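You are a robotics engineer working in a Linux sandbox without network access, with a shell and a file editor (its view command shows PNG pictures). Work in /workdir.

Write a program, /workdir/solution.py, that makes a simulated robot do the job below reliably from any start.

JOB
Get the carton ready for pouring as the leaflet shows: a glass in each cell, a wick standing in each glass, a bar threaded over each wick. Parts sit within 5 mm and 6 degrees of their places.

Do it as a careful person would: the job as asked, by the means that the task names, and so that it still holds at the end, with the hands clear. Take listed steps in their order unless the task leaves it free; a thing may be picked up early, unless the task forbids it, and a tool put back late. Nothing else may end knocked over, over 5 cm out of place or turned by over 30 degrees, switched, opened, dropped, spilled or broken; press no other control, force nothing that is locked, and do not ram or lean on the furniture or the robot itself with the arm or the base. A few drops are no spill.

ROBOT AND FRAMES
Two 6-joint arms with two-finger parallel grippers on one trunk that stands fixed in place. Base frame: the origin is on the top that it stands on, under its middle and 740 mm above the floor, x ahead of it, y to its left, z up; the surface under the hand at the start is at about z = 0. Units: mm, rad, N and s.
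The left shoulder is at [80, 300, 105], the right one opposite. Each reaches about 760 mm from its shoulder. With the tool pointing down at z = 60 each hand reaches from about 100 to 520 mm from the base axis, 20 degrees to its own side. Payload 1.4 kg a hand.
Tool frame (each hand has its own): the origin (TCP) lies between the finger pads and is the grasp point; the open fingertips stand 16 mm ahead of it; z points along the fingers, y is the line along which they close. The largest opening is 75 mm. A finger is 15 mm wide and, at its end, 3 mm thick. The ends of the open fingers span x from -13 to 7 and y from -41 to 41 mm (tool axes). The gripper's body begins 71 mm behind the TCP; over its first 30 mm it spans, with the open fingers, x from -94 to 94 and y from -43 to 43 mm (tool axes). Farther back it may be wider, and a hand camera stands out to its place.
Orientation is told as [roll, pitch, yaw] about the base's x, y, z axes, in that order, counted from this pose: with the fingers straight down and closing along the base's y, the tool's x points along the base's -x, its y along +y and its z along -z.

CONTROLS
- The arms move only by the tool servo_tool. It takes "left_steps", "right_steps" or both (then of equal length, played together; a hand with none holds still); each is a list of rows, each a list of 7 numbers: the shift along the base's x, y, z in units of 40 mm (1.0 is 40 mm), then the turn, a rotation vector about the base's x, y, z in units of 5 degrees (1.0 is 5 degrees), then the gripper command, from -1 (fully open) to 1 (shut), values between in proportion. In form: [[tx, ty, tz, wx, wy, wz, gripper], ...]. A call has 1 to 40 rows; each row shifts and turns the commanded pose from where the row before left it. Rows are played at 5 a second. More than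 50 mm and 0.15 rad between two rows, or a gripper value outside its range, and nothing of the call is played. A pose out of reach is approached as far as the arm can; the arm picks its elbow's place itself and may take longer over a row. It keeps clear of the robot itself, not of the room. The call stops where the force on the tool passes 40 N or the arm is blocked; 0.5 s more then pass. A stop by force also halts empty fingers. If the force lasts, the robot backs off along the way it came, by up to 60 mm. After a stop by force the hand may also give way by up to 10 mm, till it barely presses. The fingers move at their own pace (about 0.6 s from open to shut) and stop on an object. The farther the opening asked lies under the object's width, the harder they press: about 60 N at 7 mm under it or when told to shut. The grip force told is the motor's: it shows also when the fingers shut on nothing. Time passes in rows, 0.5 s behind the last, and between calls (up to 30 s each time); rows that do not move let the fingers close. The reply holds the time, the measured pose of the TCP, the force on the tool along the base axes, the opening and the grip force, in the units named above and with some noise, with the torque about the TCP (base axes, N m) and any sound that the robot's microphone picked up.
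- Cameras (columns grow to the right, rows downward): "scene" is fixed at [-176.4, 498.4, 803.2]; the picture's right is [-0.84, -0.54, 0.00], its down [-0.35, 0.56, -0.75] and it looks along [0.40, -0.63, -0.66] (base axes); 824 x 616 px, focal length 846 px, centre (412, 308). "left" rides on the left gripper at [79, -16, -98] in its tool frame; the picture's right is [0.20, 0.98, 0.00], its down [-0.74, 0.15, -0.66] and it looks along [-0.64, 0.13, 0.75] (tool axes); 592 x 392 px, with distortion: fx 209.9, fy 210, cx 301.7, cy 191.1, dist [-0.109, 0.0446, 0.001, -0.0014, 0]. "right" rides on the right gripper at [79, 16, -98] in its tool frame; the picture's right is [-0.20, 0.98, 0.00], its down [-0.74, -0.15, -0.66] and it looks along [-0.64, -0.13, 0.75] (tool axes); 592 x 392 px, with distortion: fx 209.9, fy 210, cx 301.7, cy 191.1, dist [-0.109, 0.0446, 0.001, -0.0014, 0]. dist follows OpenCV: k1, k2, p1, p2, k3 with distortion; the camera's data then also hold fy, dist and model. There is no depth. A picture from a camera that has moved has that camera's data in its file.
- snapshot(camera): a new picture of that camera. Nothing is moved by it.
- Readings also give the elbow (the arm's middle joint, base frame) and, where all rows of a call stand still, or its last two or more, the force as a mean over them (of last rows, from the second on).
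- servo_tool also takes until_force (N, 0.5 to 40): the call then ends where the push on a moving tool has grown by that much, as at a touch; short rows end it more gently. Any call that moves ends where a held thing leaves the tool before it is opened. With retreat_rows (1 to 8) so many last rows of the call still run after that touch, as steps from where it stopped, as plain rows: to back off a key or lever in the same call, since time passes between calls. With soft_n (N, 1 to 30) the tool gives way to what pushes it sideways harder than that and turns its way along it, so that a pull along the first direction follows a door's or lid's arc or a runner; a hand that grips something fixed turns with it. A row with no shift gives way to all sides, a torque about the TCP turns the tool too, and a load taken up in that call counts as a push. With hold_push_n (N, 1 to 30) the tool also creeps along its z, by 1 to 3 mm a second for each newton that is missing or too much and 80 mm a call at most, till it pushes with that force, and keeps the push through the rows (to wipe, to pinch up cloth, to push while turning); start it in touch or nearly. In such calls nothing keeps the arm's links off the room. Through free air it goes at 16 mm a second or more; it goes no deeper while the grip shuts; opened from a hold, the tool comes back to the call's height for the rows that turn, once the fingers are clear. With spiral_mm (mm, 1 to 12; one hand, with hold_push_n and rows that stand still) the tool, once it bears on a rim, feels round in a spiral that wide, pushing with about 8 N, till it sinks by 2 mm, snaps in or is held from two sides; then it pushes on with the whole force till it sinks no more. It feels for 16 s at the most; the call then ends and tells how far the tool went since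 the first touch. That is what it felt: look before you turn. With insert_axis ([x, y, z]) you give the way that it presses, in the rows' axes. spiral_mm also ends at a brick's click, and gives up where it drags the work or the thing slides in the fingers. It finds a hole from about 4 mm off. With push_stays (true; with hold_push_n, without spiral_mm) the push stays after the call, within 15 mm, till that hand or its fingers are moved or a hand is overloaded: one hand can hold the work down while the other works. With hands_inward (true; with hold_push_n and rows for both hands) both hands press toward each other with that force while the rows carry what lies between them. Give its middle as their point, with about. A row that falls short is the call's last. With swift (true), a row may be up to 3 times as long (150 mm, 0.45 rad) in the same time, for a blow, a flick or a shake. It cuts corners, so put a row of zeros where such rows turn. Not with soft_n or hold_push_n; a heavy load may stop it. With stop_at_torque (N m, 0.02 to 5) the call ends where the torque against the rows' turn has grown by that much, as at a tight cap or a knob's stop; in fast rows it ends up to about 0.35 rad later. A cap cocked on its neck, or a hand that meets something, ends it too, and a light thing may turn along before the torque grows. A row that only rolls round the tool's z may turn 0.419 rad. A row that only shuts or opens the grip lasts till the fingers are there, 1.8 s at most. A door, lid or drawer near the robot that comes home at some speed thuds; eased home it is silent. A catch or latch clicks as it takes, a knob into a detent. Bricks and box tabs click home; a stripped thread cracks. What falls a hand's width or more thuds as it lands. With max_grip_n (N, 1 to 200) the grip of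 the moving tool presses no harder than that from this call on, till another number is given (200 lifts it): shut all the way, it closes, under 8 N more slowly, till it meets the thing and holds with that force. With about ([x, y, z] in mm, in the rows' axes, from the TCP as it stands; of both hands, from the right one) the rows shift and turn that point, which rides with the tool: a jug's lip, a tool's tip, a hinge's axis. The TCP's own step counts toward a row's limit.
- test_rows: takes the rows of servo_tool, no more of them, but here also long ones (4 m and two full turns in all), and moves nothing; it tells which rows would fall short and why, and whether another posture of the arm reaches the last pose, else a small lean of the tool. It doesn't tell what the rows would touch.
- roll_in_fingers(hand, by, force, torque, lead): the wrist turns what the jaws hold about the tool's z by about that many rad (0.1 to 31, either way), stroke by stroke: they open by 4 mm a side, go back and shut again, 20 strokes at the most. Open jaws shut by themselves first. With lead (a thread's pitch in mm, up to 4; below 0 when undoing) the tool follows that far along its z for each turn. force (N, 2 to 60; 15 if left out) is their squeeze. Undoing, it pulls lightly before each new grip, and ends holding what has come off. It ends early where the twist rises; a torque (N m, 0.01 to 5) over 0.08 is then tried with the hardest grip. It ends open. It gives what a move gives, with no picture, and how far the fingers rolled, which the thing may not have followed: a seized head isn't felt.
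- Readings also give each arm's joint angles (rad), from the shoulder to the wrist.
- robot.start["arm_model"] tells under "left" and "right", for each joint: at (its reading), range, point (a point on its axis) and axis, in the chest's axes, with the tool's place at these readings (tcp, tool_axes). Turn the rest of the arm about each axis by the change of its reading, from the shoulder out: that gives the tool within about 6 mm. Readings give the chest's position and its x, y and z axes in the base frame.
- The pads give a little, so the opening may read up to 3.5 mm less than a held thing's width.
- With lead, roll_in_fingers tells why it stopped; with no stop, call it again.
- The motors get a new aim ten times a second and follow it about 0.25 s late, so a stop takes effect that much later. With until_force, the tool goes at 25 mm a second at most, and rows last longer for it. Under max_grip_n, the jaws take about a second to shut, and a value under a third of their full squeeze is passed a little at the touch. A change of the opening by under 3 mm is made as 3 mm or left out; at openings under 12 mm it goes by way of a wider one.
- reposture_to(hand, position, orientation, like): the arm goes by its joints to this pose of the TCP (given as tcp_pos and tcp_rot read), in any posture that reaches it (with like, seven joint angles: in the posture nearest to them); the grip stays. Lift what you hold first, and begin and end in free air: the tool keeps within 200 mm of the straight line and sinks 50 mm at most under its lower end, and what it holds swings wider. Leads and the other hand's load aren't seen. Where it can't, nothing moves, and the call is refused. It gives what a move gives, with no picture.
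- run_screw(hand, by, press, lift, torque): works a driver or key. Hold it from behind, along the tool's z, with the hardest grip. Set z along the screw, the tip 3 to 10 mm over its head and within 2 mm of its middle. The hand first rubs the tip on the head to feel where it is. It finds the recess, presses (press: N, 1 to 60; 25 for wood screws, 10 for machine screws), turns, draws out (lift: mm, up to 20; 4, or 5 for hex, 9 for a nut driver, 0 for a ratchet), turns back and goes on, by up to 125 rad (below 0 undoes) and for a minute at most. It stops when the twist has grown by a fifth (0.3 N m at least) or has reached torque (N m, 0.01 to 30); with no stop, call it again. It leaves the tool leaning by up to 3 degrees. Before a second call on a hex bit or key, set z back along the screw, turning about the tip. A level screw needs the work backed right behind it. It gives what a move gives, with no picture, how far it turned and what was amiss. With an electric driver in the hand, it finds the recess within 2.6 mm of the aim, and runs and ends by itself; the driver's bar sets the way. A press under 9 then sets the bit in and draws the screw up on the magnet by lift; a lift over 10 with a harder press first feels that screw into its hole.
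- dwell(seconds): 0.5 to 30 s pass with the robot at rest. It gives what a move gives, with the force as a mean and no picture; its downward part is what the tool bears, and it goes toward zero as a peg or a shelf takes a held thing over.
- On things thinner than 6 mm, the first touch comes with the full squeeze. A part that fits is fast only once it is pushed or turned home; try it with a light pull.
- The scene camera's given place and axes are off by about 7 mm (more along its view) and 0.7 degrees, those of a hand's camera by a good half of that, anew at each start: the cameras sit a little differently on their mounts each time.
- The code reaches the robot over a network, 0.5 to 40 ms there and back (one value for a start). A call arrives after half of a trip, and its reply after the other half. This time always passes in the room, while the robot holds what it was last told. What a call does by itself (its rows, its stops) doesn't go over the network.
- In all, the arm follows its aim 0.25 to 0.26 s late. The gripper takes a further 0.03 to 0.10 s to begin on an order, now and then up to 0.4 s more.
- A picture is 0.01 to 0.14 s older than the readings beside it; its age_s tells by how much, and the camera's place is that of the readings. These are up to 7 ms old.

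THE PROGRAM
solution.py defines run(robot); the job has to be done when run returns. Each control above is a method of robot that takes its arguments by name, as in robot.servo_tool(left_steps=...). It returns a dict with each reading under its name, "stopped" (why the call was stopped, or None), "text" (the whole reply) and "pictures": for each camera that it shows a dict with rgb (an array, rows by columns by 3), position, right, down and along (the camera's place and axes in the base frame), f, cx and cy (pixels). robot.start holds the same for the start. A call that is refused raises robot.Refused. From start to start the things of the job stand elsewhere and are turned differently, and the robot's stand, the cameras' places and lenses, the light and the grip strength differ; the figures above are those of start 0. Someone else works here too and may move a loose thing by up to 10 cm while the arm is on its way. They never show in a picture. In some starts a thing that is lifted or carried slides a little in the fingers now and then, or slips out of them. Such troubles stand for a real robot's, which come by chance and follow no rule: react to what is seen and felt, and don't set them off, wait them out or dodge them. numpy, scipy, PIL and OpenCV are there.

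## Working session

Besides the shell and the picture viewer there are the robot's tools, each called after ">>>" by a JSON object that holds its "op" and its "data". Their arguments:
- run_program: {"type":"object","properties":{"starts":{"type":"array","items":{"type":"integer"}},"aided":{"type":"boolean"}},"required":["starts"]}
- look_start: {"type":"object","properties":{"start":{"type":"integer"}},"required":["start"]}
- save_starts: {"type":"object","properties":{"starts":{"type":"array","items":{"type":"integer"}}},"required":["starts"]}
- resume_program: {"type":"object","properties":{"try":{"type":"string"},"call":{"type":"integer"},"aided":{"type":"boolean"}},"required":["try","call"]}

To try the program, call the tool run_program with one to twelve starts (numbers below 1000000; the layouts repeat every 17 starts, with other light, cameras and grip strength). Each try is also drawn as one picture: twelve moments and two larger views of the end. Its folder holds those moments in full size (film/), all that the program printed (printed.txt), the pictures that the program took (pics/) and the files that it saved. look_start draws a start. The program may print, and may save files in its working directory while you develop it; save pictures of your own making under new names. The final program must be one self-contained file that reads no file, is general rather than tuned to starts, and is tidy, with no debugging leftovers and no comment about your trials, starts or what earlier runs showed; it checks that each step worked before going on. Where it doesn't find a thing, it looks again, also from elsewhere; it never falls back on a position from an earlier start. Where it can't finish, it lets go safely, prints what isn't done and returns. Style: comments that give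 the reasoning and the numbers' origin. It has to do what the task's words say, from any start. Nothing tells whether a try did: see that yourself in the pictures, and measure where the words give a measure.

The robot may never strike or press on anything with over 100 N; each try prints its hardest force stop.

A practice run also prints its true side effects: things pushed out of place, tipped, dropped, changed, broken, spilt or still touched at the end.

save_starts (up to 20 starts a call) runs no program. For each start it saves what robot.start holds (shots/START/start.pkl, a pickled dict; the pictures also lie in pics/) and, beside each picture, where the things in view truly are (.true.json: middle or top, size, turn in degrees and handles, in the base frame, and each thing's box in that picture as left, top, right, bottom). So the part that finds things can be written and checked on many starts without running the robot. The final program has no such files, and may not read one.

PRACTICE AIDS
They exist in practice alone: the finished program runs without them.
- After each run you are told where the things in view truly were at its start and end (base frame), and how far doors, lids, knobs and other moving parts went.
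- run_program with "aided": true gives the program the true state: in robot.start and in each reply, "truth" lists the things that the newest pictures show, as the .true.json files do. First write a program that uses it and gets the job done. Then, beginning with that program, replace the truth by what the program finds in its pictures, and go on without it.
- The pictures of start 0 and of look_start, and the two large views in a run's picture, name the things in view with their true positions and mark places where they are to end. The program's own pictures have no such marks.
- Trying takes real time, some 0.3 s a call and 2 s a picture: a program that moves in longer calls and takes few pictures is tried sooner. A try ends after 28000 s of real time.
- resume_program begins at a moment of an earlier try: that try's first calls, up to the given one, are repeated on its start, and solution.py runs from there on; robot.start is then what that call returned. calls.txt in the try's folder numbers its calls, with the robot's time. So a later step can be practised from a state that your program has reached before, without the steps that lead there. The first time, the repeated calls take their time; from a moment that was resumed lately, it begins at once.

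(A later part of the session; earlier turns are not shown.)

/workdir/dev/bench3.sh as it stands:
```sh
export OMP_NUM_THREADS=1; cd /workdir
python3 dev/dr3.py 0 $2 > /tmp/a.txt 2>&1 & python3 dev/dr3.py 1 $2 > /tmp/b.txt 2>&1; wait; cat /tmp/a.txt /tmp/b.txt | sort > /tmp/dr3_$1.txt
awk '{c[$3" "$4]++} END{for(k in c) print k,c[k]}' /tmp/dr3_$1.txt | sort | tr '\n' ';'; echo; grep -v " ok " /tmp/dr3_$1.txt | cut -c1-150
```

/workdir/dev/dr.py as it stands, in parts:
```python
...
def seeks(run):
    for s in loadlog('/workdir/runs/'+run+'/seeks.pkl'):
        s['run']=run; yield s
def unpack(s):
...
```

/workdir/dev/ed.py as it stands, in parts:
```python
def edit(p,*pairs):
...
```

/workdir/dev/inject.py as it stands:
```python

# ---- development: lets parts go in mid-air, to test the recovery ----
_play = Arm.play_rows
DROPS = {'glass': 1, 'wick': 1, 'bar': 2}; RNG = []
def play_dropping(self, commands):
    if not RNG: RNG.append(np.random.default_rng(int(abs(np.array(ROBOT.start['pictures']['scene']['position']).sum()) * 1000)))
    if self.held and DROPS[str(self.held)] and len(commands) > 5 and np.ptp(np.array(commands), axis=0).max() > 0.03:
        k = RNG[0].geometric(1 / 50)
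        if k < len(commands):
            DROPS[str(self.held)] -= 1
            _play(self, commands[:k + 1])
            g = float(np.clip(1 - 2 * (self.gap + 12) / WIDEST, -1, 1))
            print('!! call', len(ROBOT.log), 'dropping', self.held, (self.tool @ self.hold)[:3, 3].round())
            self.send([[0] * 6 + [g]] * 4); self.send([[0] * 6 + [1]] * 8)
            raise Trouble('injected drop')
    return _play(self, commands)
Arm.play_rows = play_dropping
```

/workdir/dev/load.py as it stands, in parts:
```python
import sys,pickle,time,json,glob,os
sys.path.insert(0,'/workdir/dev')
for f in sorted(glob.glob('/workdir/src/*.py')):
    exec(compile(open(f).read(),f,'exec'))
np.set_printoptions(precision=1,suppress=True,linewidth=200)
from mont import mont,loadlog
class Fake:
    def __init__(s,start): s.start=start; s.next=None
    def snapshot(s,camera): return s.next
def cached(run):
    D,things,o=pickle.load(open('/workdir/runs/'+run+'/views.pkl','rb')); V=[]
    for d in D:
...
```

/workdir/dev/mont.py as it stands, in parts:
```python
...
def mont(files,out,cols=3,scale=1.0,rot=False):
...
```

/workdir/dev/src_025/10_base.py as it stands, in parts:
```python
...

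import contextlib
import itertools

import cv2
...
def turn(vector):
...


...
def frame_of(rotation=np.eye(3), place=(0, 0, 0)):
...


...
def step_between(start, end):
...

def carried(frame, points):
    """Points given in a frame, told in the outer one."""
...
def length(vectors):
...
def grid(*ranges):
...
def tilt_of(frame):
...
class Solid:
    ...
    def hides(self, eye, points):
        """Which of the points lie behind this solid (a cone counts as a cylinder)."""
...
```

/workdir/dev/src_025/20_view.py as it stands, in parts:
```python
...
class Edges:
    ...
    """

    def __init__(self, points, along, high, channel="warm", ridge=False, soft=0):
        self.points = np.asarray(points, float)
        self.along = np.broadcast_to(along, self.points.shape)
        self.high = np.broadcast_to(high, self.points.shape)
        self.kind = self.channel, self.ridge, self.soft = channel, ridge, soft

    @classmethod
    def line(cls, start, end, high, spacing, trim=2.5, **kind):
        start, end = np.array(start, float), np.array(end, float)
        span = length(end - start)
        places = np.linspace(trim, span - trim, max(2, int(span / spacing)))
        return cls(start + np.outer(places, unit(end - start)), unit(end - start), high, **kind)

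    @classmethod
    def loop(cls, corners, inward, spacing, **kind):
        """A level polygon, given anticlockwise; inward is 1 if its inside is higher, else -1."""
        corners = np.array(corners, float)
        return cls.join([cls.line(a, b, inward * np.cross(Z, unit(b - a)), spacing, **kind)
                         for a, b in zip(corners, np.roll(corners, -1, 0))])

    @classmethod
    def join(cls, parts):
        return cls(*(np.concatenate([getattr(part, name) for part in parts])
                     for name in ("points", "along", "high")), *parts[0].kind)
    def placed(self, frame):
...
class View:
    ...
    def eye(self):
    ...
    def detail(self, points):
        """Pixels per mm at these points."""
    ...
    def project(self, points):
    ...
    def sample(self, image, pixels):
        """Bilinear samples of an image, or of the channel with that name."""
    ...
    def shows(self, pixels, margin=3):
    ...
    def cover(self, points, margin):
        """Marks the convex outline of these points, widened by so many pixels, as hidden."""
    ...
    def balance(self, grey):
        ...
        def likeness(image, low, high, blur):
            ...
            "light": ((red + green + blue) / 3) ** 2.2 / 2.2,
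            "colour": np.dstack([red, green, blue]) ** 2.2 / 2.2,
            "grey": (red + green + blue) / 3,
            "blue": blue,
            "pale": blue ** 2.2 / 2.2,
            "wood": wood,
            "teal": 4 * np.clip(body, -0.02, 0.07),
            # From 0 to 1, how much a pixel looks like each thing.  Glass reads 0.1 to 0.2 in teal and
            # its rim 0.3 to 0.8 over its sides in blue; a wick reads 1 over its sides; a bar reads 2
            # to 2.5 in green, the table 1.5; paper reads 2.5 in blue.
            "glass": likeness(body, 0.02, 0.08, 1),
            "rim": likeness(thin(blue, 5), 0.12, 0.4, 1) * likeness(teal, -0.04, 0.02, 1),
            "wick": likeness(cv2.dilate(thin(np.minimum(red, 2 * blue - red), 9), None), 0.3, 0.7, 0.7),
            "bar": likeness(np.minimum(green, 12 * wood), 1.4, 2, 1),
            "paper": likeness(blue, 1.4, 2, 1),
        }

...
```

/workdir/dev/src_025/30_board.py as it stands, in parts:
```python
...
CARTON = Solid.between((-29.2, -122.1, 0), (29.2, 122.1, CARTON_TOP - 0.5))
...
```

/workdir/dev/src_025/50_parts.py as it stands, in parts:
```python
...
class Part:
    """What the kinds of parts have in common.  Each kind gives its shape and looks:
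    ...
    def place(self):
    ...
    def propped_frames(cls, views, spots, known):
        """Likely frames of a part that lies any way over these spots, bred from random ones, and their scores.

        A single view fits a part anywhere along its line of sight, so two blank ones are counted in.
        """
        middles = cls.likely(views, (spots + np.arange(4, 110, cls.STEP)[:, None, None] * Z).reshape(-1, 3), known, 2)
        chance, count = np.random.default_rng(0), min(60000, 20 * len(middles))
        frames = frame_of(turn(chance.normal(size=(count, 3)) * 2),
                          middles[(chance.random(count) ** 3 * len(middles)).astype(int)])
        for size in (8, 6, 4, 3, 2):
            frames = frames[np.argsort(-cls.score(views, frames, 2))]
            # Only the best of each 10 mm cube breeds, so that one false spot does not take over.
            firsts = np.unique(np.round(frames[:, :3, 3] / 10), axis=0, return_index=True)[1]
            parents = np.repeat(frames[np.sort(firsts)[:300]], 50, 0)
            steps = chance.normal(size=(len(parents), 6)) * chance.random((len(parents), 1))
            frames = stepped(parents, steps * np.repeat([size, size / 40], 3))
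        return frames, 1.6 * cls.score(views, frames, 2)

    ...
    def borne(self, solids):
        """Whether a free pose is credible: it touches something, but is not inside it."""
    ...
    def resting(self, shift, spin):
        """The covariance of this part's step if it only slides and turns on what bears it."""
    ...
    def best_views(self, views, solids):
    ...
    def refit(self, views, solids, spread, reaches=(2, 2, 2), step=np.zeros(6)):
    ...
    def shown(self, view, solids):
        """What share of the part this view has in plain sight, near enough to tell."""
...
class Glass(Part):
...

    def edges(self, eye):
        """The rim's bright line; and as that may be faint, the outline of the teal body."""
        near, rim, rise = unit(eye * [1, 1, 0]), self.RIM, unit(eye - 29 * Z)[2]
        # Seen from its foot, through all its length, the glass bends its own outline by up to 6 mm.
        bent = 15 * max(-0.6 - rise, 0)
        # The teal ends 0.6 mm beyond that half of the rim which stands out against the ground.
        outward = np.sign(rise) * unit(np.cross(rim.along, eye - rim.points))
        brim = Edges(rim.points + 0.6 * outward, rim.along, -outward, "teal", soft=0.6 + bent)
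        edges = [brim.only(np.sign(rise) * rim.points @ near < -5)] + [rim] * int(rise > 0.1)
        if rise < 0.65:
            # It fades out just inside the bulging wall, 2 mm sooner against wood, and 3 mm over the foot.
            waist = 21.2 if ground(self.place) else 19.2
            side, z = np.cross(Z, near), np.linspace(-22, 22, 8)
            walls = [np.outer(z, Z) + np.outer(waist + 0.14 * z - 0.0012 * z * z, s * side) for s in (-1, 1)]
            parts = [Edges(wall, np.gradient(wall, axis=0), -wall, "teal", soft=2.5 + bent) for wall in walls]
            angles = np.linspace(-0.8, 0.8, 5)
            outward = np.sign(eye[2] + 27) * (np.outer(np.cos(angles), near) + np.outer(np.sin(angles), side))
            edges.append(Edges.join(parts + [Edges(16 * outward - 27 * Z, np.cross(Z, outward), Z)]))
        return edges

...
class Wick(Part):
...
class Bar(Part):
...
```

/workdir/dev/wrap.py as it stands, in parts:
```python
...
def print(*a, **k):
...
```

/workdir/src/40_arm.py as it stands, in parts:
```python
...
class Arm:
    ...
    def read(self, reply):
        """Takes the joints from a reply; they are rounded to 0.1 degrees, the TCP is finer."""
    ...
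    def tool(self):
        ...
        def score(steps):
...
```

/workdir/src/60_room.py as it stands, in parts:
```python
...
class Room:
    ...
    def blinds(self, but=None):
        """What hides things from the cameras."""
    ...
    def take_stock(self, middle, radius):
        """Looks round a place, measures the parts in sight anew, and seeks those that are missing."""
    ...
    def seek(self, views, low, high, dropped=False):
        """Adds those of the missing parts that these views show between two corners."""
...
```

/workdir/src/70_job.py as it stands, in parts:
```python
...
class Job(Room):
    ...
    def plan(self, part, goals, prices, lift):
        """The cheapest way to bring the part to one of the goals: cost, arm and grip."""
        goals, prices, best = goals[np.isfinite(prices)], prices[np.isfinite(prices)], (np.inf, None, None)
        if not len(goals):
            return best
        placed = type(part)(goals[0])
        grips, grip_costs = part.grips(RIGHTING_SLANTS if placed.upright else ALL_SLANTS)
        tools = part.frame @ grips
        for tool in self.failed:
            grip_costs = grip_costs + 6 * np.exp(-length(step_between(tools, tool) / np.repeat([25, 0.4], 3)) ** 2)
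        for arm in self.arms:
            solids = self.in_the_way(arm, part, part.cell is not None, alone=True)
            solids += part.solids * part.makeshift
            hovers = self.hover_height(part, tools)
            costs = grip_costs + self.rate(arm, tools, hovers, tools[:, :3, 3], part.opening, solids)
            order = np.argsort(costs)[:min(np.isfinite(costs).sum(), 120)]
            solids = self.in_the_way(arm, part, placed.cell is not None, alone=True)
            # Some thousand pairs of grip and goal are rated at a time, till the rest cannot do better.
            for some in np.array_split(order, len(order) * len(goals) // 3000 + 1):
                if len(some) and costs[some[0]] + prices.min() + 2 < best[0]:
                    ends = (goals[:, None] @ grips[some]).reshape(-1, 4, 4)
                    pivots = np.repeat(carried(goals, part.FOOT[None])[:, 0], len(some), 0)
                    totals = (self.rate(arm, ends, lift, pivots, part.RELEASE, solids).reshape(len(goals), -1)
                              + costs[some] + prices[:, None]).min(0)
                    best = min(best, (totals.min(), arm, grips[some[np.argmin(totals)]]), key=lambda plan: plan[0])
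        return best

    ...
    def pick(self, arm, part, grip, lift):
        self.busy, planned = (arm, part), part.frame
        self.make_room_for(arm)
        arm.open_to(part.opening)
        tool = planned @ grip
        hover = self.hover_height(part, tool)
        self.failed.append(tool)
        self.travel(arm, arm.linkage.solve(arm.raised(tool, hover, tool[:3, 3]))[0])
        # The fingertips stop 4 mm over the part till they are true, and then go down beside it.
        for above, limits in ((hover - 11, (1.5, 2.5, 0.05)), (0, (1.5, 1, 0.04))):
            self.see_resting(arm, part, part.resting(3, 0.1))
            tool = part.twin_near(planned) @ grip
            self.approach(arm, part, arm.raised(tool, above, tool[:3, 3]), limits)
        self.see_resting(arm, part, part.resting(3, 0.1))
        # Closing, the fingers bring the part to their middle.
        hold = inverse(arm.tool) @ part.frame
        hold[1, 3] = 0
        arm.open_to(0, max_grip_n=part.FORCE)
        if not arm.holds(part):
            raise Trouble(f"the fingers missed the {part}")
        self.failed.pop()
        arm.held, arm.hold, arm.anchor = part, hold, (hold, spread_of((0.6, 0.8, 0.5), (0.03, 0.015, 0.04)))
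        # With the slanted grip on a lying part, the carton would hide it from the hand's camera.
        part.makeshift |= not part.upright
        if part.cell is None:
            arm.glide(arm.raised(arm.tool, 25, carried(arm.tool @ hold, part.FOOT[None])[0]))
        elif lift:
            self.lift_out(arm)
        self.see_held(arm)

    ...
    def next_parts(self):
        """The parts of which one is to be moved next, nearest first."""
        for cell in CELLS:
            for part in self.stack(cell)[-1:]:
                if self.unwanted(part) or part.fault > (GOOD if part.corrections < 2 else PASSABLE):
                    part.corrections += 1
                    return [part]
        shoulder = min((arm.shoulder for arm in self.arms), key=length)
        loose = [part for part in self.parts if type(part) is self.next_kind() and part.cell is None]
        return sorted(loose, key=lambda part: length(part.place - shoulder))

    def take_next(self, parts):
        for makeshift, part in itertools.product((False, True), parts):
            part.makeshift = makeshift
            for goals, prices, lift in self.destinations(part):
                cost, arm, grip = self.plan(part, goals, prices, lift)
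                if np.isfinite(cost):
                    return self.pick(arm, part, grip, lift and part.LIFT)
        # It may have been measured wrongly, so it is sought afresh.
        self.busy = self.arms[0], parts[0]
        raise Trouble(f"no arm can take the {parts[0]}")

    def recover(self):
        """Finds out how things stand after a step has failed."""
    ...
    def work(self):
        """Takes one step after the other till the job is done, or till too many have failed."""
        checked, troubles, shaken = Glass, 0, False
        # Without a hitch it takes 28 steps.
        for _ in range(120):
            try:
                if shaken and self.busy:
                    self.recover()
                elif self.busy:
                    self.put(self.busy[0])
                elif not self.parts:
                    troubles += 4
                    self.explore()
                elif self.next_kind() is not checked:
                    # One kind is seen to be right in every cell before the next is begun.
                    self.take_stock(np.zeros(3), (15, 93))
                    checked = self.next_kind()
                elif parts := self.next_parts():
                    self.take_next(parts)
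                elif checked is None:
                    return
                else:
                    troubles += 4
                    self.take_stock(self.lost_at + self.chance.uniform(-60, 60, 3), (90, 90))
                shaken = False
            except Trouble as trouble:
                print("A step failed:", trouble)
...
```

```bash
cd /workdir && export OMP_NUM_THREADS=1 && python3 - <<'EOF'
exec(open('dev/ed.py').read())
edit('src/10_base.py',('import contextlib\n','import contextlib\nimport copy\n'))
edit('src/50_parts.py',
('''        A single view fits a part anywhere along its line of sight, so two blank ones are counted in.
        """
''','''        A single view fits a part anywhere along its line of sight, so two blank ones are counted in.
        The known parts of this kind are masked, or the brood would gather on them.
        """
        views = [copy.copy(view) for view in views]
        for view in views:
            view.covered = view.covered.copy()
            for part in known:
                if isinstance(part, cls) and view.shows(view.project(part.core)).any():
                    view.cover(carried(part.frame, part.HULL), 1)
'''))
EOF
time sh dev/bench3.sh mask
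```

```text
Bar none 3;Bar ok 27;Glass ok 26;Wick none 4;Wick ok 20;
020_start63 661 Wick none [1.0, -31.0, 69.0] 1 []
020_start68 560 Wick none [0.0, 31.0, 69.0] 0 []
020_start68 605 Wick none [0.0, 31.0, 69.0] 0 []
020_start73 391 Wick none [151.0, -6.0, 33.0] 77 []
030_start3009 534 Bar none [-35.0, -53.0, 52.0] 62 []
030_start3009 745 Bar none [-35.0, -53.0, 52.0] 62 []
030_start3009 790 Bar none [-35.0, -53.0, 52.0] 62 []
real	3m6.980s
user	5m39.288s
sys	0m1.744s
```

```bash
cd /workdir && export OMP_NUM_THREADS=1 && cat > /tmp/b3.py <<'EOF'
__name__='x'; exec(open('/workdir/dev/dr.py').read())
S=list(seeks('030_start3009')); F=pickle.load(open('/tmp/best.pkl','rb')); np.set_printoptions(precision=2)
IM=[]
_fit=Part.fit
def fit(self,views,spread,solids):
    p0=self.frame.copy(); ok=_fit(self,views,spread,solids)
    if tilt_of(p0)>0.01: print('      try',p0[:3,3].round(),'x',p0[:3,0],'z',p0[:3,2],'->',self.place.round(),ok,round(float(self.merit),2),self.borne(solids))
    return ok
Part.fit=fit
for s in S:
    if s['n'] not in (534,745): continue
    V,room,missing=unpack(s); p=Bar(F.copy()); print(s['n'])
    room.seek(V,s['low'],s['high'],True)
    for v in V:
        px=np.round(v.project(p.place)); size=int(np.clip(170*v.detail(p.place),60,330))
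        for ch in (v.channels['bar']*255,np.clip((v.rgb[...,1]/v.grey[1]-0.8)*160,0,255)):
            a=cv2.resize(cv2.getRectSubPix(ch.astype(np.uint8),(size,size),tuple(map(float,px))),(200,200)); IM.append(np.dstack([a]*3))
        print('   green on bar',v.sample((v.rgb[...,1]/v.grey[1]).astype(np.float32),v.project(p.core)).mean(),'carton side',np.median(v.sample((v.rgb[...,1]/v.grey[1]).astype(np.float32),v.project(grid([-29.2],np.linspace(-110,110,20),[35])))))
mont(IM[0::2]+IM[1::2],'/tmp/m.png',5)
EOF
python3 /tmp/b3.py
```

```text
534
      try [-41. -54.  56.] x [-0.58  0.19 -0.79] z [ 0.76  0.47 -0.45] -> [-39. -55.  55.] True 0.3 True
      try [-34. -51.  50.] x [ 0.61 -0.19  0.77] z [-0.79 -0.2   0.57] -> [-33. -52.  50.] True 0.29 True
      try [-48. -49.  41.] x [ 0.56 -0.14  0.82] z [ 0.83  0.21 -0.52] -> [-47. -50.  42.] False 0.19 False
      try [-43. -48.  38.] x [-0.56  0.15 -0.81] z [-0.82 -0.23  0.53] -> [-41. -49.  39.] False 0.19 False
      try [-155.   34.   22.] x [ 0.   -1.    0.01] z [ 0.78 -0.   -0.62] -> [-155.   34.   22.] False 0.15 True
      try [-163.   35.   19.] x [-0.02  1.   -0.04] z [-0.53 -0.04 -0.85] -> [-162.   35.   23.] False 0.16 True
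      try [-30. -56.  42.] x [ 0.63 -0.23  0.74] z [-0.39  0.72  0.57] -> [-28. -54.  43.] False 0.13 False
      try [-165.   27.    6.] x [-0.01  1.   -0.03] z [ 0.77 -0.01 -0.63] -> [-164.   27.    6.] False 0.19 False
      try [-155.   25.   22.] x [-0.01 -1.   -0.02] z [ 0.78  0.01 -0.63] -> [-155.   26.   22.] False 0.15 True
      try [-155.   37.   11.] x [-0.11  0.97 -0.2 ] z [-0.92 -0.02  0.38] -> [-155.   38.    9.] False 0.09 False
      try [-160.   55.   13.] x [-0.1   0.97 -0.23] z [ 0.92  0.01 -0.38] -> [-160.   56.   13.] False 0.11 False
      try [-161.   74.   13.] x [-0.02 -0.98  0.18] z [ 1.   -0.02 -0.01] -> [-161.   71.   17.] False 0.14 True
   green on bar 1.8340086 carton side 1.0463867
   green on bar 1.7281013 carton side 1.3573693
   green on bar 1.6517657 carton side 0.982196
   green on bar 1.7472395 carton side 0.70458233
   green on bar 1.753942 carton side 1.1226107
745
      try [-34. -52.  55.] x [ 0.6  -0.19  0.78] z [-0.74 -0.51  0.44] -> [-35. -53.  53.] True 0.26 True
      try [-159.   76.   23.] x [ 0.01  1.   -0.03] z [-0.79 -0.01 -0.61] -> [-159.   75.   24.] True 0.21 True
      try [-166.   62.   13.] x [ 0.01 -1.    0.01] z [0.45 0.02 0.89] -> [-167.   61.   15.] False 0.16 True
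      try [-153.   71.    5.] x [ 0.   -1.    0.02] z [-1.   -0.    0.02] -> [-153.   69.    6.] False 0.14 False
      try [-151.   69.   17.] x [-0.02 -1.   -0.02] z [-0.94  0.01  0.34] -> [-151.   68.   17.] False 0.13 False
      try [-159.   33.    6.] x [ 0. -1.  0.] z [ 1.    0.   -0.01] -> [-159.   35.    6.] False 0.17 False
      try [-148.   12.   14.] x [ 0.  1. -0.] z [-0.49  0.    0.87] -> [-147.   11.   15.] False 0.1 False
      try [-153.   32.    5.] x [-0. -1. -0.] z [-1.    0.    0.01] -> [-153.   31.    7.] False 0.12 False
      try [-154.  -32.    6.] x [ 0.    1.   -0.01] z [-1.  0. -0.] -> [-153.  -32.    8.] False 0.1 False
      try [-154.  -25.   12.] x [-0.02 -0.98  0.22] z [-1.    0.02  0.01] -> [-154.  -24.   11.] False 0.09 False
      try [-148.   23.   13.] x [ 0.  1. -0.] z [-0.38  0.    0.93] -> [-147.   23.   12.] False 0.1 True
      try [-180.   22.   84.] x [ 0.04  0.99 -0.14] z [-0.23  0.15  0.96] -> [-182.   23.   83.] False 0.08 False
   green on bar 1.8256809 carton side 1.2558914
   green on bar 1.7799724 carton side 0.98769224
   green on bar 1.5368534 carton side 0.983042
   green on bar 1.6102942 carton side 1.7158921
   green on bar 1.6733886 carton side 1.0581901
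```

View /tmp/m.png

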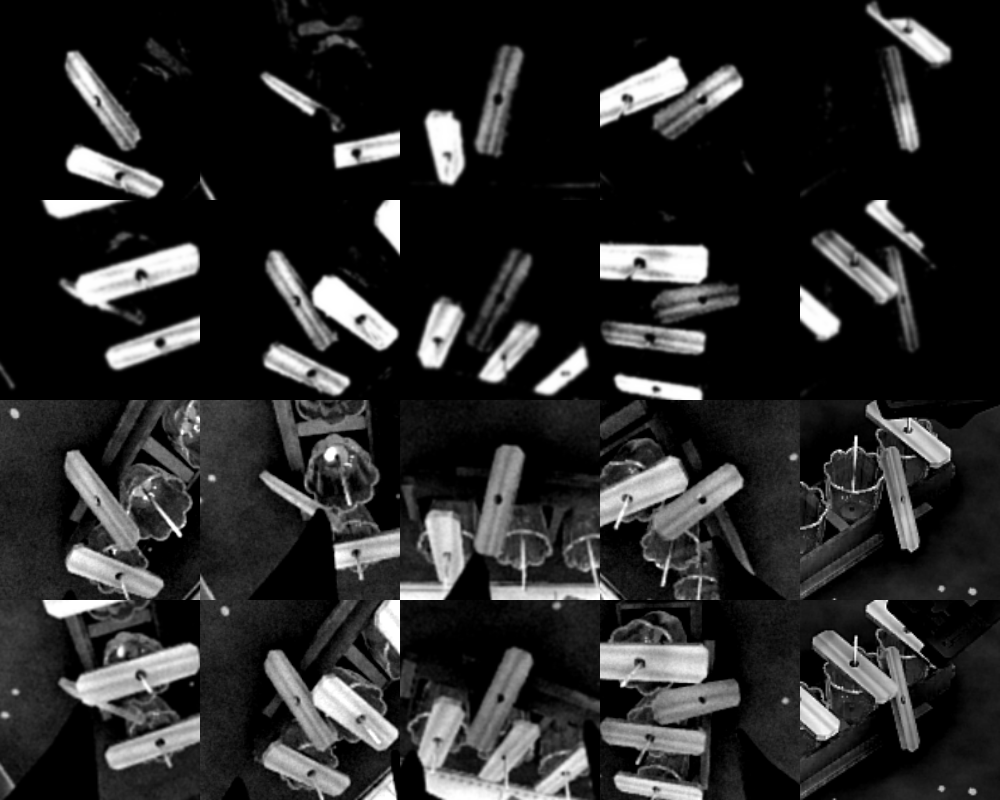

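```bash
cd /workdir && export OMP_NUM_THREADS=1 && python3 - <<'EOF'
exec(open('dev/ed.py').read())
edit('src/50_parts.py',
('''    def edges(self, eye):
        # Where the side faces the camera,''','''    @classmethod
    def propped_frames(cls, views, spots, known):
        frames, scores = super().propped_frames(views, spots, known)
        # Both faces are alike, and the one that the cameras have seen is the upper one.
        return np.where(frames[:, 2:3, 2:3] < 0, frames @ frame_of(turn(np.pi * X), 6 * Z), frames), scores

    def edges(self, eye):
        if eye[2] < 0:
            return [edges.placed(frame_of(turn(np.pi * X))) for edges in self.edges(eye * [1, -1, -1])]
        # Where the side faces the camera,'''))
edit('src/20_view.py',
('''a bar reads 2
            # to 2.5 in green, the table 1.5; paper reads 2.5 in blue.''','''a bar reads 2
            # to 2.5 in green (1.7 on end), the table 1.5; paper reads 2.5 in blue.'''),
('likeness(np.minimum(green, 12 * wood), 1.4, 2, 1)','likeness(np.minimum(green, 12 * wood), 1.35, 1.85, 1)'))
EOF
time sh dev/bench3.sh dim; grep Bar /tmp/dr3_dim.txt | awk '{print $NF}' | tr '\n' ' '; echo;  grep Bar /tmp/dr3_base.txt | awk '{print $NF}' | tr '\n' ' '; echo; cat dev/sv2.py
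```

```text
Bar ok 30;Glass ok 26;Wick none 4;Wick ok 20;
020_start63 661 Wick none [1.0, -31.0, 69.0] 1 []
020_start68 560 Wick none [0.0, 31.0, 69.0] 0 []
020_start68 605 Wick none [0.0, 31.0, 69.0] 0 []
020_start73 391 Wick none [151.0, -6.0, 33.0] 77 []
0.52)] 0.55)] 0.62)] 0.64)] 0.7)] 0.66)] 0.69)] 0.45)] 0.66)] 0.79)] 0.7)] 0.7)] 0.7)] 0.73)] 0.67)] 0.69)] 0.61)] 0.73)] 0.74)] 0.62)] 0.73)] 0.72)] 0.67)] 0.28)] 0.74)] 0.44)] 0.26)] 0.28)] 0.68)] 0.68)] 
0.52)] 0.54)] 0.59)] 0.59)] 0.68)] 0.61)] 0.69)] 0.35)] 0.63)] 0.77)] 0.7)] 0.71)] 0.65)] 0.7)] 0.6)] 0.63)] 0.57)] 0.72)] 0.71)] 0.62)] 0.72)] 0.7)] 0.62)] [] 0.73)] 0.4)] [] [] 0.68)] 0.65)] 
exec(open('/workdir/dev/sv.py').read())
_p=print
for run in sys.argv[1:] or ALLRUNS:
    L=loadsurv(run); job=Room(Fake(L[0][2]))
    arms,own=surv_views(L,job.arms[0].linkage.given_base,lambda a,v:a.locate(v,[]))
    views=[]
    for s,a in arms.items(): assert a.calibrate(own[s],[CARTON]); views+=[v for v in own[s] if v.located]
    job.leaflet=find_leaflet(views); print=lambda *a:None; t=time.process_time(); job.seek(views,*WORK_AREA); print=_p
    T={}
    for n,k,r in L:
        for t_ in r.get('truth') or []: T[(t_['name'],tuple(t_['centre']))]=t_
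    o=[np.array(c)*[1,1,0] for (n,c) in T if n=='pouring carton'][0]
    out=[]
    for p in job.parts:
        c=[t_ for (n,_),t_ in T.items() if str(p) in n.split()]; e=[length(np.array(x['centre'])-o-p.place) for x in c]; i=np.argmin(e)
        bad=e[i]>1.5 or abs(np.degrees(tilt_of(p.frame))-c[i]['tilt'])>8
        if bad or p.merit<0.35*p.SHARE*1.6: out.append('%s%s err %.1f tilt %d/%d m %.2f'%('!!'*int(e[i]>4),p,e[i],np.degrees(tilt_of(p.frame)),c[i]['tilt'],p.merit))
    print(run,len(job.parts),[round(float(min(p.merit for p in job.parts if type(p) is k)),2) for k in KINDS],out,'%.0fs'%(time.process_time()-t),flush=True)
real	3m19.568s
user	6m2.973s
sys	0m2.144s
```

```bash
cd /workdir && export OMP_NUM_THREADS=1 && (python3 dev/sv2.py > /tmp/sv.txt 2>&1 &) ; cat > /tmp/b4.py <<'EOF'
__name__='x'; exec(open('/workdir/dev/dr.py').read())
np.set_printoptions(precision=2)
IM=[]
for run,ns in (('020_start63',(661,)),('020_start68',(560,605)),('020_start73',(391,))):
  for s in seeks(run):
    if s['n'] not in ns or not s['dropped']: continue
    V,room,missing=unpack(s); pl,tilt,_=missing['Wick']; print(run,s['n'],missing,s['low'],s['high'],[(str(p),p.place.round().tolist()) for p in room.parts if length(p.place-pl)<45])
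    if tilt<5:
        p=Wick(frame_of(place=pl)); solids=[CARTON,room.leaflet]+[x for q in room.parts for x in q.solids]
        print('  score',Wick.score(V,p.frame[None]),'shown',[round(float(p.shown(v,solids)),2) for v in V]); vs=p.best_views(V,solids)
        if vs: f=p.refit(vs,solids,p.resting(3,.1),(4,3,2,2)); print('   fit share %.2f count %d merit %.2f'%(f.share,f.count,f.merit))
    for v in (V+V)[:5]:
        px=np.round(v.project(pl)); size=int(np.clip(150*v.detail(pl),60,330))
        IM.append(cv2.resize(cv2.getRectSubPix(v.rgb[...,::-1].copy(),(size,size),tuple(map(float,np.clip(px,0,[v.rgb.shape[1]-1,v.rgb.shape[0]-1])))),(220,220),interpolation=cv2.INTER_CUBIC))
mont(IM,'/tmp/m.png',5)
EOF
python3 /tmp/b4.py
```

```text
020_start63 661 {'Wick': (array([  1., -31.,  69.]), 1, -67.0), 'Bar': (array([  2., -32.,  79.]), 0, 1.0)} [-168.72 -204.04] [171.28 135.96] [('glass', [0.0, -32.0, 46.0])]
  score [0.34] shown [0.83, 0.83, 0.83, 0.83, 0.58]
   fit share 0.48 count 72 merit 0.43
020_start68 560 {'Wick': (array([ 0., 31., 69.]), 0, -45.0), 'Bar': (array([ 1., 31., 79.]), 0, 0.0)} [-170.8  -138.95] [169.2  201.05] [('glass', [0.0, 31.0, 46.0])]
  score [0.23] shown [0.83, 0.83, 0.83, 0.83, 0.67]
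   fit share 0.44 count 66 merit 0.39
020_start68 605 {'Wick': (array([ 0., 31., 69.]), 0, -45.0)} [-170. -170.] [170. 170.] [('glass', [0.0, 32.0, 46.0]), ('bar', [0.0, 31.0, 79.0])]
  score [0.24] shown [0.42, 0.42, 0.58, 0.0, 0.5]
   fit share 0.82 count 61 merit 0.73
020_start73 391 {'Wick': (array([151.,  -6.,  33.]), 77, -74.0)} [ -65.85 -229.51] [274.15 110.49] []
```

View /tmp/m.png

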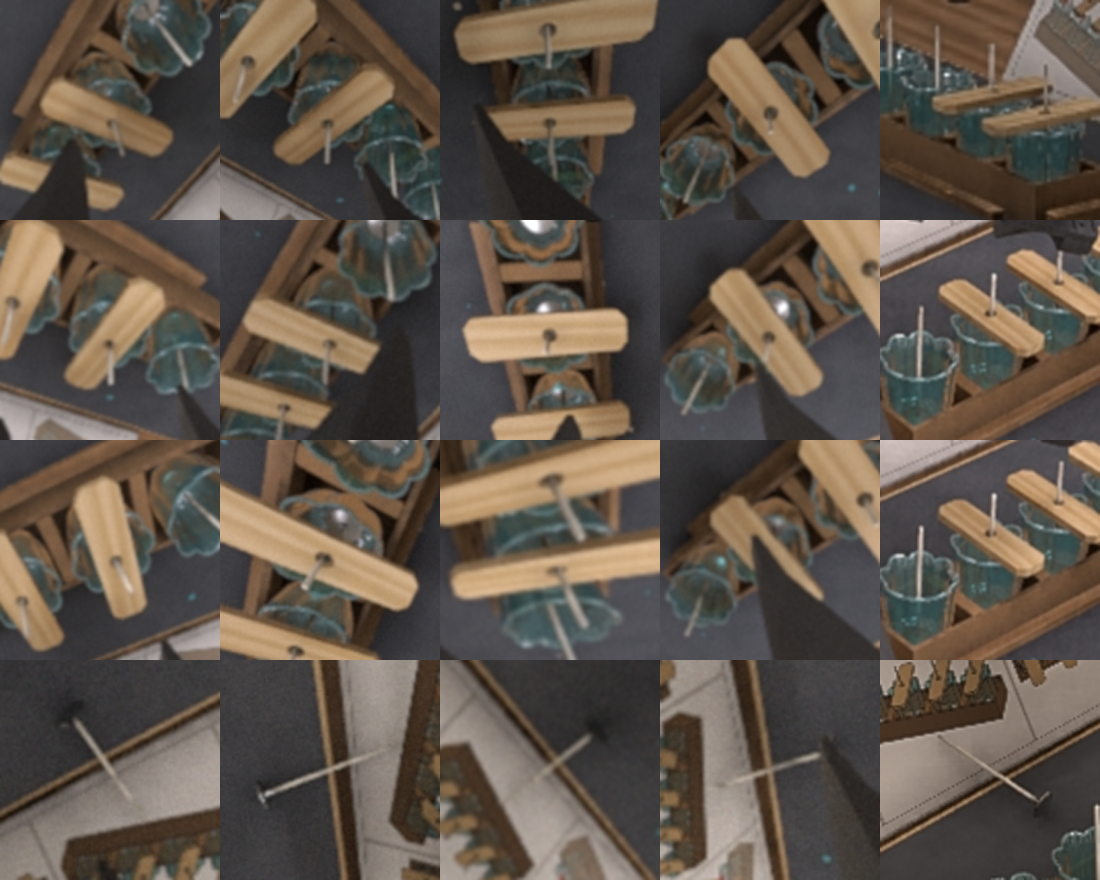

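```bash
cd /workdir && python3 - <<'EOF'
exec(open('dev/ed.py').read())
edit('src/70_job.py',
('''        for tool in self.failed:
            grip_costs = grip_costs + 6 * np.exp(-length(step_between(tools, tool) / np.repeat([25, 0.4], 3)) ** 2)
        for arm in self.arms:
''','''        # A grip like one that has failed is dear, and after three times it is given up.
        failures = sum(np.exp(-length(step_between(tools, tool) / np.repeat([25, 0.4], 3)) ** 2) for tool in self.failed)
        grip_costs = grip_costs + np.where(failures < 2.5, 6 * failures, np.inf)
        for arm in self.arms:
'''),
('''            order = np.argsort(costs)''','''            if part.cell is None:
                # The hand's camera should see the part while the fingers are set to it.
                eyes = (tools @ arm.linkage.mount)[:, :3, 3]
                costs += 8 * np.any([solid.hides(part.place, eyes) for solid in self.blinds(part)], 0)
            order = np.argsort(costs)'''),
('''        """The parts of which one is to be moved next, nearest first."""''',
 '''        """The parts of which one is to be moved next.  The easy ones come first; that makes room for the rest."""'''),
('''        return sorted(loose, key=lambda part: length(part.place - shoulder))
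''','''        return sorted(loose, key=lambda part: (sum(length(tool[:3, 3] - part.place) < 45 for tool in self.failed),
                                               not part.upright, length(part.place - shoulder)))
'''),
('''        self.busy = self.arms[0], parts[0]
''','''        self.busy, self.failed = (self.arms[0], parts[0]), []
'''),
('''        checked, troubles, shaken = Glass, 0, False
''','''        checked, troubles, looks, shaken = Glass, 0, 0, False
'''),
('''                if shaken and self.busy:
                    self.recover()
''','''                if shaken and self.busy:
                    # A lost part may lie in the way, so the work goes on without it only after two more looks.
                    looks = 0
                    self.recover()
'''),
('''                elif parts := self.next_parts():
''','''                elif (len(self.parts) == 12 or looks >= 2) and (parts := self.next_parts()):
'''),
('''                    troubles += 4
                    self.take_stock(self.lost_at''','''                    troubles, looks = troubles + 3, looks + 1
                    self.take_stock(self.lost_at'''),
)
EOF
awk 'length>120{print FILENAME": "FNR}' src/*.py; sleep 200; cat /tmp/sv.txt | cut -c1-170
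```

```text
src/70_job.py: 107
006_start0 12 [0.34, 0.47, 0.62] [] 9s
006_start1 12 [0.3, 0.34, 0.61] ['wick err 0.3 tilt 0/0 m 0.34'] 9s
006_start3 12 [0.3, 0.53, 0.58] [] 10s
006_start4 12 [0.32, 0.45, 0.61] [] 10s
006_start5 12 [0.39, 0.48, 0.61] [] 9s
006_start6 12 [0.32, 0.47, 0.58] [] 10s
012_start2 12 [0.4, 0.52, 0.58] [] 11s
012_start7 12 [0.5, 0.55, 0.62] [] 10s
012_start8 12 [0.46, 0.48, 0.63] [] 11s
012_start9 12 [0.49, 0.4, 0.6] [] 11s
013_start10 12 [0.27, 0.53, 0.6] [] 10s
```

```bash
cd /workdir && python3 - <<'EOF'
exec(open('dev/ed.py').read())
edit('src/70_job.py',
('''        failures = sum(np.exp(-length(step_between(tools, tool) / np.repeat([25, 0.4], 3)) ** 2) for tool in self.failed)
''','''        alike = np.repeat([25, 0.4], 3)
        failures = sum(np.exp(-length(step_between(tools, tool) / alike) ** 2) for tool in self.failed)
'''))
EOF
awk 'length>120{print FILENAME": "FNR}' src/*.py; while pgrep -f sv2.py >/dev/null; do sleep 5; done; tail -n +12 /tmp/sv.txt | cut -c1-170; dev/build.sh dev; cat dev/inject.py >> solution.py
```

```text
013_start11 12 [0.3, 0.56, 0.61] [] 13s
013_start16 12 [0.37, 0.53, 0.59] ['glass err 1.6 tilt 83/84 m 0.37'] 12s
013_start5 12 [0.38, 0.46, 0.58] [] 10s
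013_start9 12 [0.5, 0.41, 0.6] [] 11s
014_start11 12 [0.29, 0.56, 0.63] ['glass err 1.7 tilt 83/84 m 0.29'] 13s
014_start12 12 [0.41, 0.38, 0.61] [] 11s
014_start13 12 [0.33, 0.47, 0.59] ['glass err 1.8 tilt 83/83 m 0.48'] 13s
014_start14 12 [0.39, 0.51, 0.64] ['glass err 1.5 tilt 83/84 m 0.39'] 14s
014_start16 12 [0.34, 0.49, 0.6] ['glass err 1.6 tilt 83/84 m 0.40'] 13s
014_start3 12 [0.3, 0.54, 0.58] [] 10s
016_start20 12 [0.35, 0.38, 0.55] [] 12s
016_start28 12 [0.24, 0.32, 0.6] ['glass err 2.0 tilt 83/84 m 0.25', 'wick err 0.4 tilt 0/0 m 0.32'] 8s
016_start31 12 [0.36, 0.52, 0.64] ['glass err 1.5 tilt 83/84 m 0.36'] 12s
016_start33 12 [0.34, 0.44, 0.6] ['glass err 2.4 tilt 83/84 m 0.34'] 11s
016_start35 12 [0.32, 0.4, 0.64] [] 11s
016_start42 12 [0.38, 0.41, 0.58] [] 10s
2254 solution.py
```

>>> {"op": "run_program", "data": {"starts": [3012,3009,3014,3018,3023], "aided": true}}

```text
start 3012: the program ran to its end; ended at 1306 s after 788 calls; force stops 0; side effects: none; picture: runs/031_start3012/film.png
truly, at the start (base frame, mm): petal glass middle [258.0, 211.0, 21.0], turned 172.0 degrees; long wick middle [275.0, -415.0, 59.0], turned -90.0 degrees; centring bar middle [275.0, -515.0, 28.0], turned -90.0 degrees; petal glass middle [266.0, -89.0, 43.0], turned 87.0 degrees; long wick middle [335.0, -415.0, 59.0], turned -90.0 degrees; centring bar middle [335.0, -515.0, 28.0], turned -90.0 degrees; petal glass middle [496.0, 122.0, 43.0], turned 104.0 degrees; long wick middle [395.0, -415.0, 59.0], turned -90.0 degrees; centring bar middle [395.0, -515.0, 28.0], turned -90.0 degrees; petal glass middle [364.0, -10.0, 43.0], turned -58.0 degrees; long wick middle [455.0, -415.0, 59.0], turned -90.0 degrees; centring bar middle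 [455.0, -515.0, 28.0], turned -90.0 degrees; pouring carton middle [365.0, -220.0, 30.0], turned -90.0 degrees; dark grey work board middle [365.0, -220.0, 14.0], turned -90.0 degrees
truly, at the end (base frame, mm): petal glass middle [365.0, -251.0, 46.0], turned -135.0 degrees; long wick middle [365.0, -251.0, 69.0], turned -68.0 degrees; centring bar middle [366.0, -251.0, 79.0], turned 0.0 degrees; petal glass middle [365.0, -189.0, 46.0], turned 0.0 degrees; long wick middle [365.0, -313.0, 69.0], turned -72.0 degrees; centring bar middle [365.0, -126.0, 79.0], turned 0.0 degrees; petal glass middle [364.0, -126.0, 46.0], turned 89.0 degrees; long wick middle [366.0, -188.0, 69.0], turned -57.0 degrees; centring bar middle [367.0, -189.0, 79.0], turned 0.0 degrees; petal glass middle [366.0, -313.0, 46.0], turned -90.0 degrees; long wick middle [364.0, -127.0, 69.0], turned -36.0 degrees; centring bar middle [365.0, -313.0, 79.0], turned 0.0 degrees; pouring carton middle [365.0, -220.0, 30.0], turned -90.0 degrees; dark grey work board middle [365.0, -220.0, 14.0], turned -90.0 degrees; wicking leaflet middle [637.0, -199.0, 133.0], turned -90.0 degrees
!! call 49 dropping glass [-96. 119.  86.]
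A step failed: injected drop
A step failed: the glass is not where it should be
A step failed: the left arm is held up at the glass
!! call 374 dropping wick [ -94. -191.   85.]
A step failed: injected drop
!! call 587 dropping bar [   6. -144.  132.]
A step failed: injected drop
!! call 632 dropping bar [ -1.  31. 118.]
A step failed: injected drop
A step failed: the bar has slid too far to go there
The carton is ready.
calls 789 pictures 377 clock 1305.7 cpu 336 MB 461

start 3009: the program ran to its end; ended at 1287 s after 814 calls; force stops 0; side effects: none; picture: runs/031_start3009/film.png
truly, at the start (base frame, mm): petal glass middle [248.0, 32.0, 43.0], turned -2.0 degrees; long wick middle [225.0, -365.0, 59.0], turned -90.0 degrees; centring bar middle [225.0, -465.0, 28.0], turned -90.0 degrees; petal glass middle [156.0, 25.0, 43.0], turned 49.0 degrees; long wick middle [285.0, -365.0, 59.0], turned -90.0 degrees; centring bar middle [285.0, -465.0, 28.0], turned -90.0 degrees; petal glass middle [313.0, 172.0, 43.0], turned 80.0 degrees; long wick middle [345.0, -365.0, 59.0], turned -90.0 degrees; centring bar middle [345.0, -465.0, 28.0], turned -90.0 degrees; petal glass middle [410.0, -97.0, 43.0], turned -88.0 degrees; long wick middle [405.0, -365.0, 59.0], turned -90.0 degrees; centring bar middle [405.0, -465.0, 28.0], turned -90.0 degrees; pouring carton middle [315.0, -170.0, 30.0], turned -90.0 degrees; dark grey work board middle [315.0, -170.0, 14.0], turned -90.0 degrees; wicking leaflet middle [590.0, -198.0, 133.0], turned -90.0 degrees
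truly, at the end (base frame, mm): petal glass middle [315.0, -201.0, 46.0], turned 45.0 degrees; long wick middle [316.0, -264.0, 69.0], turned -82.0 degrees; centring bar middle [315.0, -263.0, 79.0], turned 0.0 degrees; petal glass middle [315.0, -139.0, 46.0], turned 46.0 degrees; long wick middle [315.0, -77.0, 69.0], turned -40.0 degrees; centring bar middle [315.0, -202.0, 79.0], turned 0.0 degrees; petal glass middle [315.0, -76.0, 46.0], turned 90.0 degrees; long wick middle [316.0, -140.0, 69.0], turned -51.0 degrees; centring bar middle [316.0, -140.0, 79.0], turned 0.0 degrees; petal glass middle [315.0, -263.0, 46.0], turned 46.0 degrees; long wick middle [316.0, -202.0, 69.0], turned -46.0 degrees; centring bar middle [316.0, -77.0, 79.0], turned -1.0 degrees; pouring carton middle [315.0, -170.0, 30.0], turned -90.0 degrees; dark grey work board middle [315.0, -170.0, 14.0], turned -90.0 degrees; wicking leaflet middle [590.0, -198.0, 133.0], turned -90.0 degrees
  !! call 82 stopped: stopped in row 6 (right hand): the held thing left the tool; the commanded pose is now the measured one
A step failed: the right arm stopped in row 6 (right hand): the held thing left the tool; the commanded pose is now the measured one
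!! call 110 dropping glass [-21.  40. 136.]
A step failed: injected drop
!! call 335 dropping wick [ -5. -95. 114.]
A step failed: injected drop
!! call 549 dropping bar [ -21. -258.  132.]
A step failed: injected drop
!! call 618 dropping bar [ -3.  29. 141.]
A step failed: injected drop
The carton is ready.
calls 815 pictures 406 clock 1287.3 cpu 341 MB 461

start 3014: the program ran to its end; ended at 1203 s after 757 calls; force stops 0; side effects: none; picture: runs/031_start3014/film.png
truly, at the start (base frame, mm): petal glass middle [279.0, -1.0, 43.0], turned -43.0 degrees; long wick middle [275.0, -365.0, 59.0], turned -90.0 degrees; centring bar middle [275.0, -465.0, 28.0], turned -90.0 degrees; petal glass middle [285.0, -127.0, 43.0], turned 138.0 degrees; long wick middle [335.0, -365.0, 59.0], turned -90.0 degrees; centring bar middle [335.0, -465.0, 28.0], turned -90.0 degrees; petal glass middle [407.0, 89.0, 43.0], turned -145.0 degrees; long wick middle [395.0, -365.0, 59.0], turned -90.0 degrees; centring bar middle [395.0, -465.0, 28.0], turned -90.0 degrees; petal glass middle [499.0, -13.0, 43.0], turned -91.0 degrees; long wick middle [455.0, -365.0, 59.0], turned -90.0 degrees; centring bar middle [455.0, -465.0, 28.0], turned -90.0 degrees; pouring carton middle [365.0, -170.0, 30.0], turned -90.0 degrees; dark grey work board middle [365.0, -170.0, 14.0], turned -90.0 degrees
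truly, at the end (base frame, mm): petal glass middle [365.0, -138.0, 46.0], turned 136.0 degrees; long wick middle [365.0, -263.0, 69.0], turned -79.0 degrees; centring bar middle [364.0, -263.0, 79.0], turned 0.0 degrees; petal glass middle [365.0, -262.0, 46.0], turned 45.0 degrees; long wick middle [364.0, -201.0, 69.0], turned -64.0 degrees; centring bar middle [366.0, -201.0, 79.0], turned 0.0 degrees; petal glass middle [365.0, -76.0, 46.0], turned 180.0 degrees; long wick middle [364.0, -77.0, 69.0], turned 153.0 degrees; centring bar middle [365.0, -138.0, 79.0], turned 0.0 degrees; petal glass middle [366.0, -200.0, 46.0], turned -135.0 degrees; long wick middle [365.0, -139.0, 69.0], turned -60.0 degrees; centring bar middle [365.0, -77.0, 79.0], turned 0.0 degrees; pouring carton middle [365.0, -170.0, 30.0], turned -90.0 degrees; dark grey work board middle [365.0, -170.0, 14.0], turned -90.0 degrees; wicking leaflet middle [635.0, -170.0, 133.0], turned -90.0 degrees
!! call 86 dropping glass [-45.  12. 107.]
A step failed: injected drop
!! call 335 dropping wick [  30. -194.   78.]
A step failed: injected drop
  !! call 340 stopped: stopped in row 4 (right hand): the held thing left the tool; the commanded pose is now the measured one
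A step failed: the right arm stopped in row 4 (right hand): the held thing left the tool; the commanded pose is now the measured one
!! call 572 dropping bar [ -30. -295.   40.]
A step failed: injected drop
!! call 604 dropping bar [ -73. -170.   84.]
A step failed: injected drop
The carton is ready.
calls 758 pictures 362 clock 1202.9 cpu 301 MB 461

start 3018: the program ran to its end; ended at 980 s after 667 calls; force stops 0; side effects: none; picture: runs/031_start3018/film.png
truly, at the start (base frame, mm): petal glass middle [331.0, 175.0, 43.0], turned -126.0 degrees; long wick middle [275.0, -265.0, 59.0], turned -90.0 degrees; centring bar middle [275.0, -365.0, 28.0], turned -90.0 degrees; petal glass middle [235.0, -149.0, 43.0], turned -85.0 degrees; long wick middle [335.0, -265.0, 59.0], turned -90.0 degrees; centring bar middle [335.0, -365.0, 28.0], turned -90.0 degrees; petal glass middle [403.0, 277.0, 43.0], turned -98.0 degrees; long wick middle [395.0, -265.0, 59.0], turned -90.0 degrees; centring bar middle [395.0, -365.0, 28.0], turned -90.0 degrees; petal glass middle [447.0, 125.0, 43.0], turned 172.0 degrees; long wick middle [455.0, -265.0, 59.0], turned -90.0 degrees; centring bar middle [455.0, -365.0, 28.0], turned -90.0 degrees; pouring carton middle [365.0, -70.0, 30.0], turned -90.0 degrees; dark grey work board middle [365.0, -70.0, 14.0], turned -90.0 degrees; wicking leaflet middle [635.0, -70.0, 133.0], turned -90.0 degrees
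truly, at the end (base frame, mm): petal glass middle [365.0, -100.0, 46.0], turned -135.0 degrees; long wick middle [365.0, -162.0, 69.0], turned -77.0 degrees; centring bar middle [365.0, -163.0, 79.0], turned 0.0 degrees; petal glass middle [365.0, -162.0, 46.0], turned -45.0 degrees; long wick middle [364.0, -100.0, 69.0], turned -78.0 degrees; centring bar middle [365.0, -101.0, 79.0], turned 0.0 degrees; petal glass middle [365.0, -39.0, 46.0], turned 179.0 degrees; centring bar middle [366.0, -39.0, 79.0], turned 0.0 degrees; petal glass middle [365.0, 23.0, 46.0], turned 135.0 degrees; pouring carton middle [365.0, -70.0, 30.0], turned -90.0 degrees; dark grey work board middle [365.0, -70.0, 14.0], turned -90.0 degrees
A step failed: the glass is not where it should be
!! call 95 dropping glass [ 65. 174.  74.]
A step failed: injected drop
!! call 356 dropping wick [  28. -196.   85.]
A step failed: injected drop
!! call 471 dropping bar [ -90. -294.   45.]
A step failed: injected drop
The carton is ready.
calls 668 pictures 326 clock 979.8 cpu 198 MB 455

start 3023: the program ran to its end; ended at 962 s after 611 calls; force stops 0; side effects: none; picture: runs/031_start3023/film.png
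truly, at the start (base frame, mm): petal glass middle [201.0, 35.0, 43.0], turned 103.0 degrees; long wick middle [225.0, -415.0, 59.0], turned -90.0 degrees; centring bar middle [225.0, -515.0, 28.0], turned -90.0 degrees; petal glass middle [198.0, -114.0, 43.0], turned -67.0 degrees; long wick middle [285.0, -415.0, 59.0], turned -90.0 degrees; centring bar middle [285.0, -515.0, 28.0], turned -90.0 degrees; petal glass middle [339.0, 228.0, 21.0], turned -6.0 degrees; long wick middle [345.0, -415.0, 59.0], turned -90.0 degrees; centring bar middle [345.0, -515.0, 28.0], turned -90.0 degrees; petal glass middle [399.0, -27.0, 43.0], turned 101.0 degrees; long wick middle [405.0, -415.0, 59.0], turned -90.0 degrees; centring bar middle [405.0, -515.0, 28.0], turned -90.0 degrees; pouring carton middle [315.0, -220.0, 30.0], turned -90.0 degrees; dark grey work board middle [315.0, -220.0, 14.0], turned -90.0 degrees; wicking leaflet middle [585.0, -220.0, 133.0], turned -90.0 degrees
truly, at the end (base frame, mm): petal glass middle [316.0, -128.0, 46.0], turned 135.0 degrees; long wick middle [315.0, -312.0, 69.0], turned -66.0 degrees; centring bar middle [317.0, -251.0, 79.0], turned 0.0 degrees; petal glass middle [315.0, -312.0, 46.0], turned -45.0 degrees; long wick middle [316.0, -251.0, 69.0], turned -51.0 degrees; centring bar middle [315.0, -189.0, 79.0], turned 0.0 degrees; petal glass middle [315.0, -189.0, 46.0], turned -90.0 degrees; long wick middle [315.0, -189.0, 69.0], turned -57.0 degrees; centring bar middle [315.0, -127.0, 79.0], turned 0.0 degrees; petal glass middle [315.0, -251.0, 46.0], turned -135.0 degrees; long wick middle [315.0, -127.0, 69.0], turned -45.0 degrees; centring bar middle [315.0, -312.0, 79.0], turned 0.0 degrees; pouring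 carton middle [315.0, -220.0, 30.0], turned -90.0 degrees; dark grey work board middle [315.0, -220.0, 14.0], turned -90.0 degrees; wicking leaflet middle [585.0, -220.0, 133.0], turned -90.0 degrees
A step failed: the glass is not where it should be
!! call 58 dropping glass [-105.    9.   66.]
A step failed: injected drop
!! call 275 dropping wick [ -90. -193.   65.]
A step failed: injected drop
!! call 430 dropping bar [  0. -32. 107.]
A step failed: injected drop
!! call 501 dropping bar [  46. -216.   86.]
A step failed: injected drop
The carton is ready.
calls 612 pictures 306 clock 962.3 cpu 221 MB 459
```

```bash
cd /workdir && export OMP_NUM_THREADS=1 && python3 - <<'EOF'
import glob,re
for f in sorted(glob.glob('runs/01[6-9]_*/trace.txt')+glob.glob('runs/0[23]*/trace.txt')):
    T=open(f).read().split('\n'); picks=0
    for i,l in enumerate(T):
        if re.match(r'(glass|wick|bar) \[',l): picks+=1; last=l
        m=re.match(r'\s+#(\d+) (\w+) LOST at \[(.*?)\].*err \[(.*?)\]',l)
        if m and i and T[i-1]==globals().get('last'):
            e=sum(float(x)**2 for x in m.group(4).split())**.5
            if e>15: print(f.split('/')[1],'pick',picks,'call',m.group(1),m.group(2),'off %.0f'%e)
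EOF
```

```text
021_start84 pick 4 call 147 glass off 71
025_start300044 pick 13 call 891 glass off 17
030_start3008 pick 4 call 187 glass off 89
030_start3009 pick 2 call 73 glass off 71
031_start3012 pick 2 call 65 glass off 87
031_start3018 pick 2 call 70 glass off 84
031_start3023 pick 1 call 37 glass off 97
```

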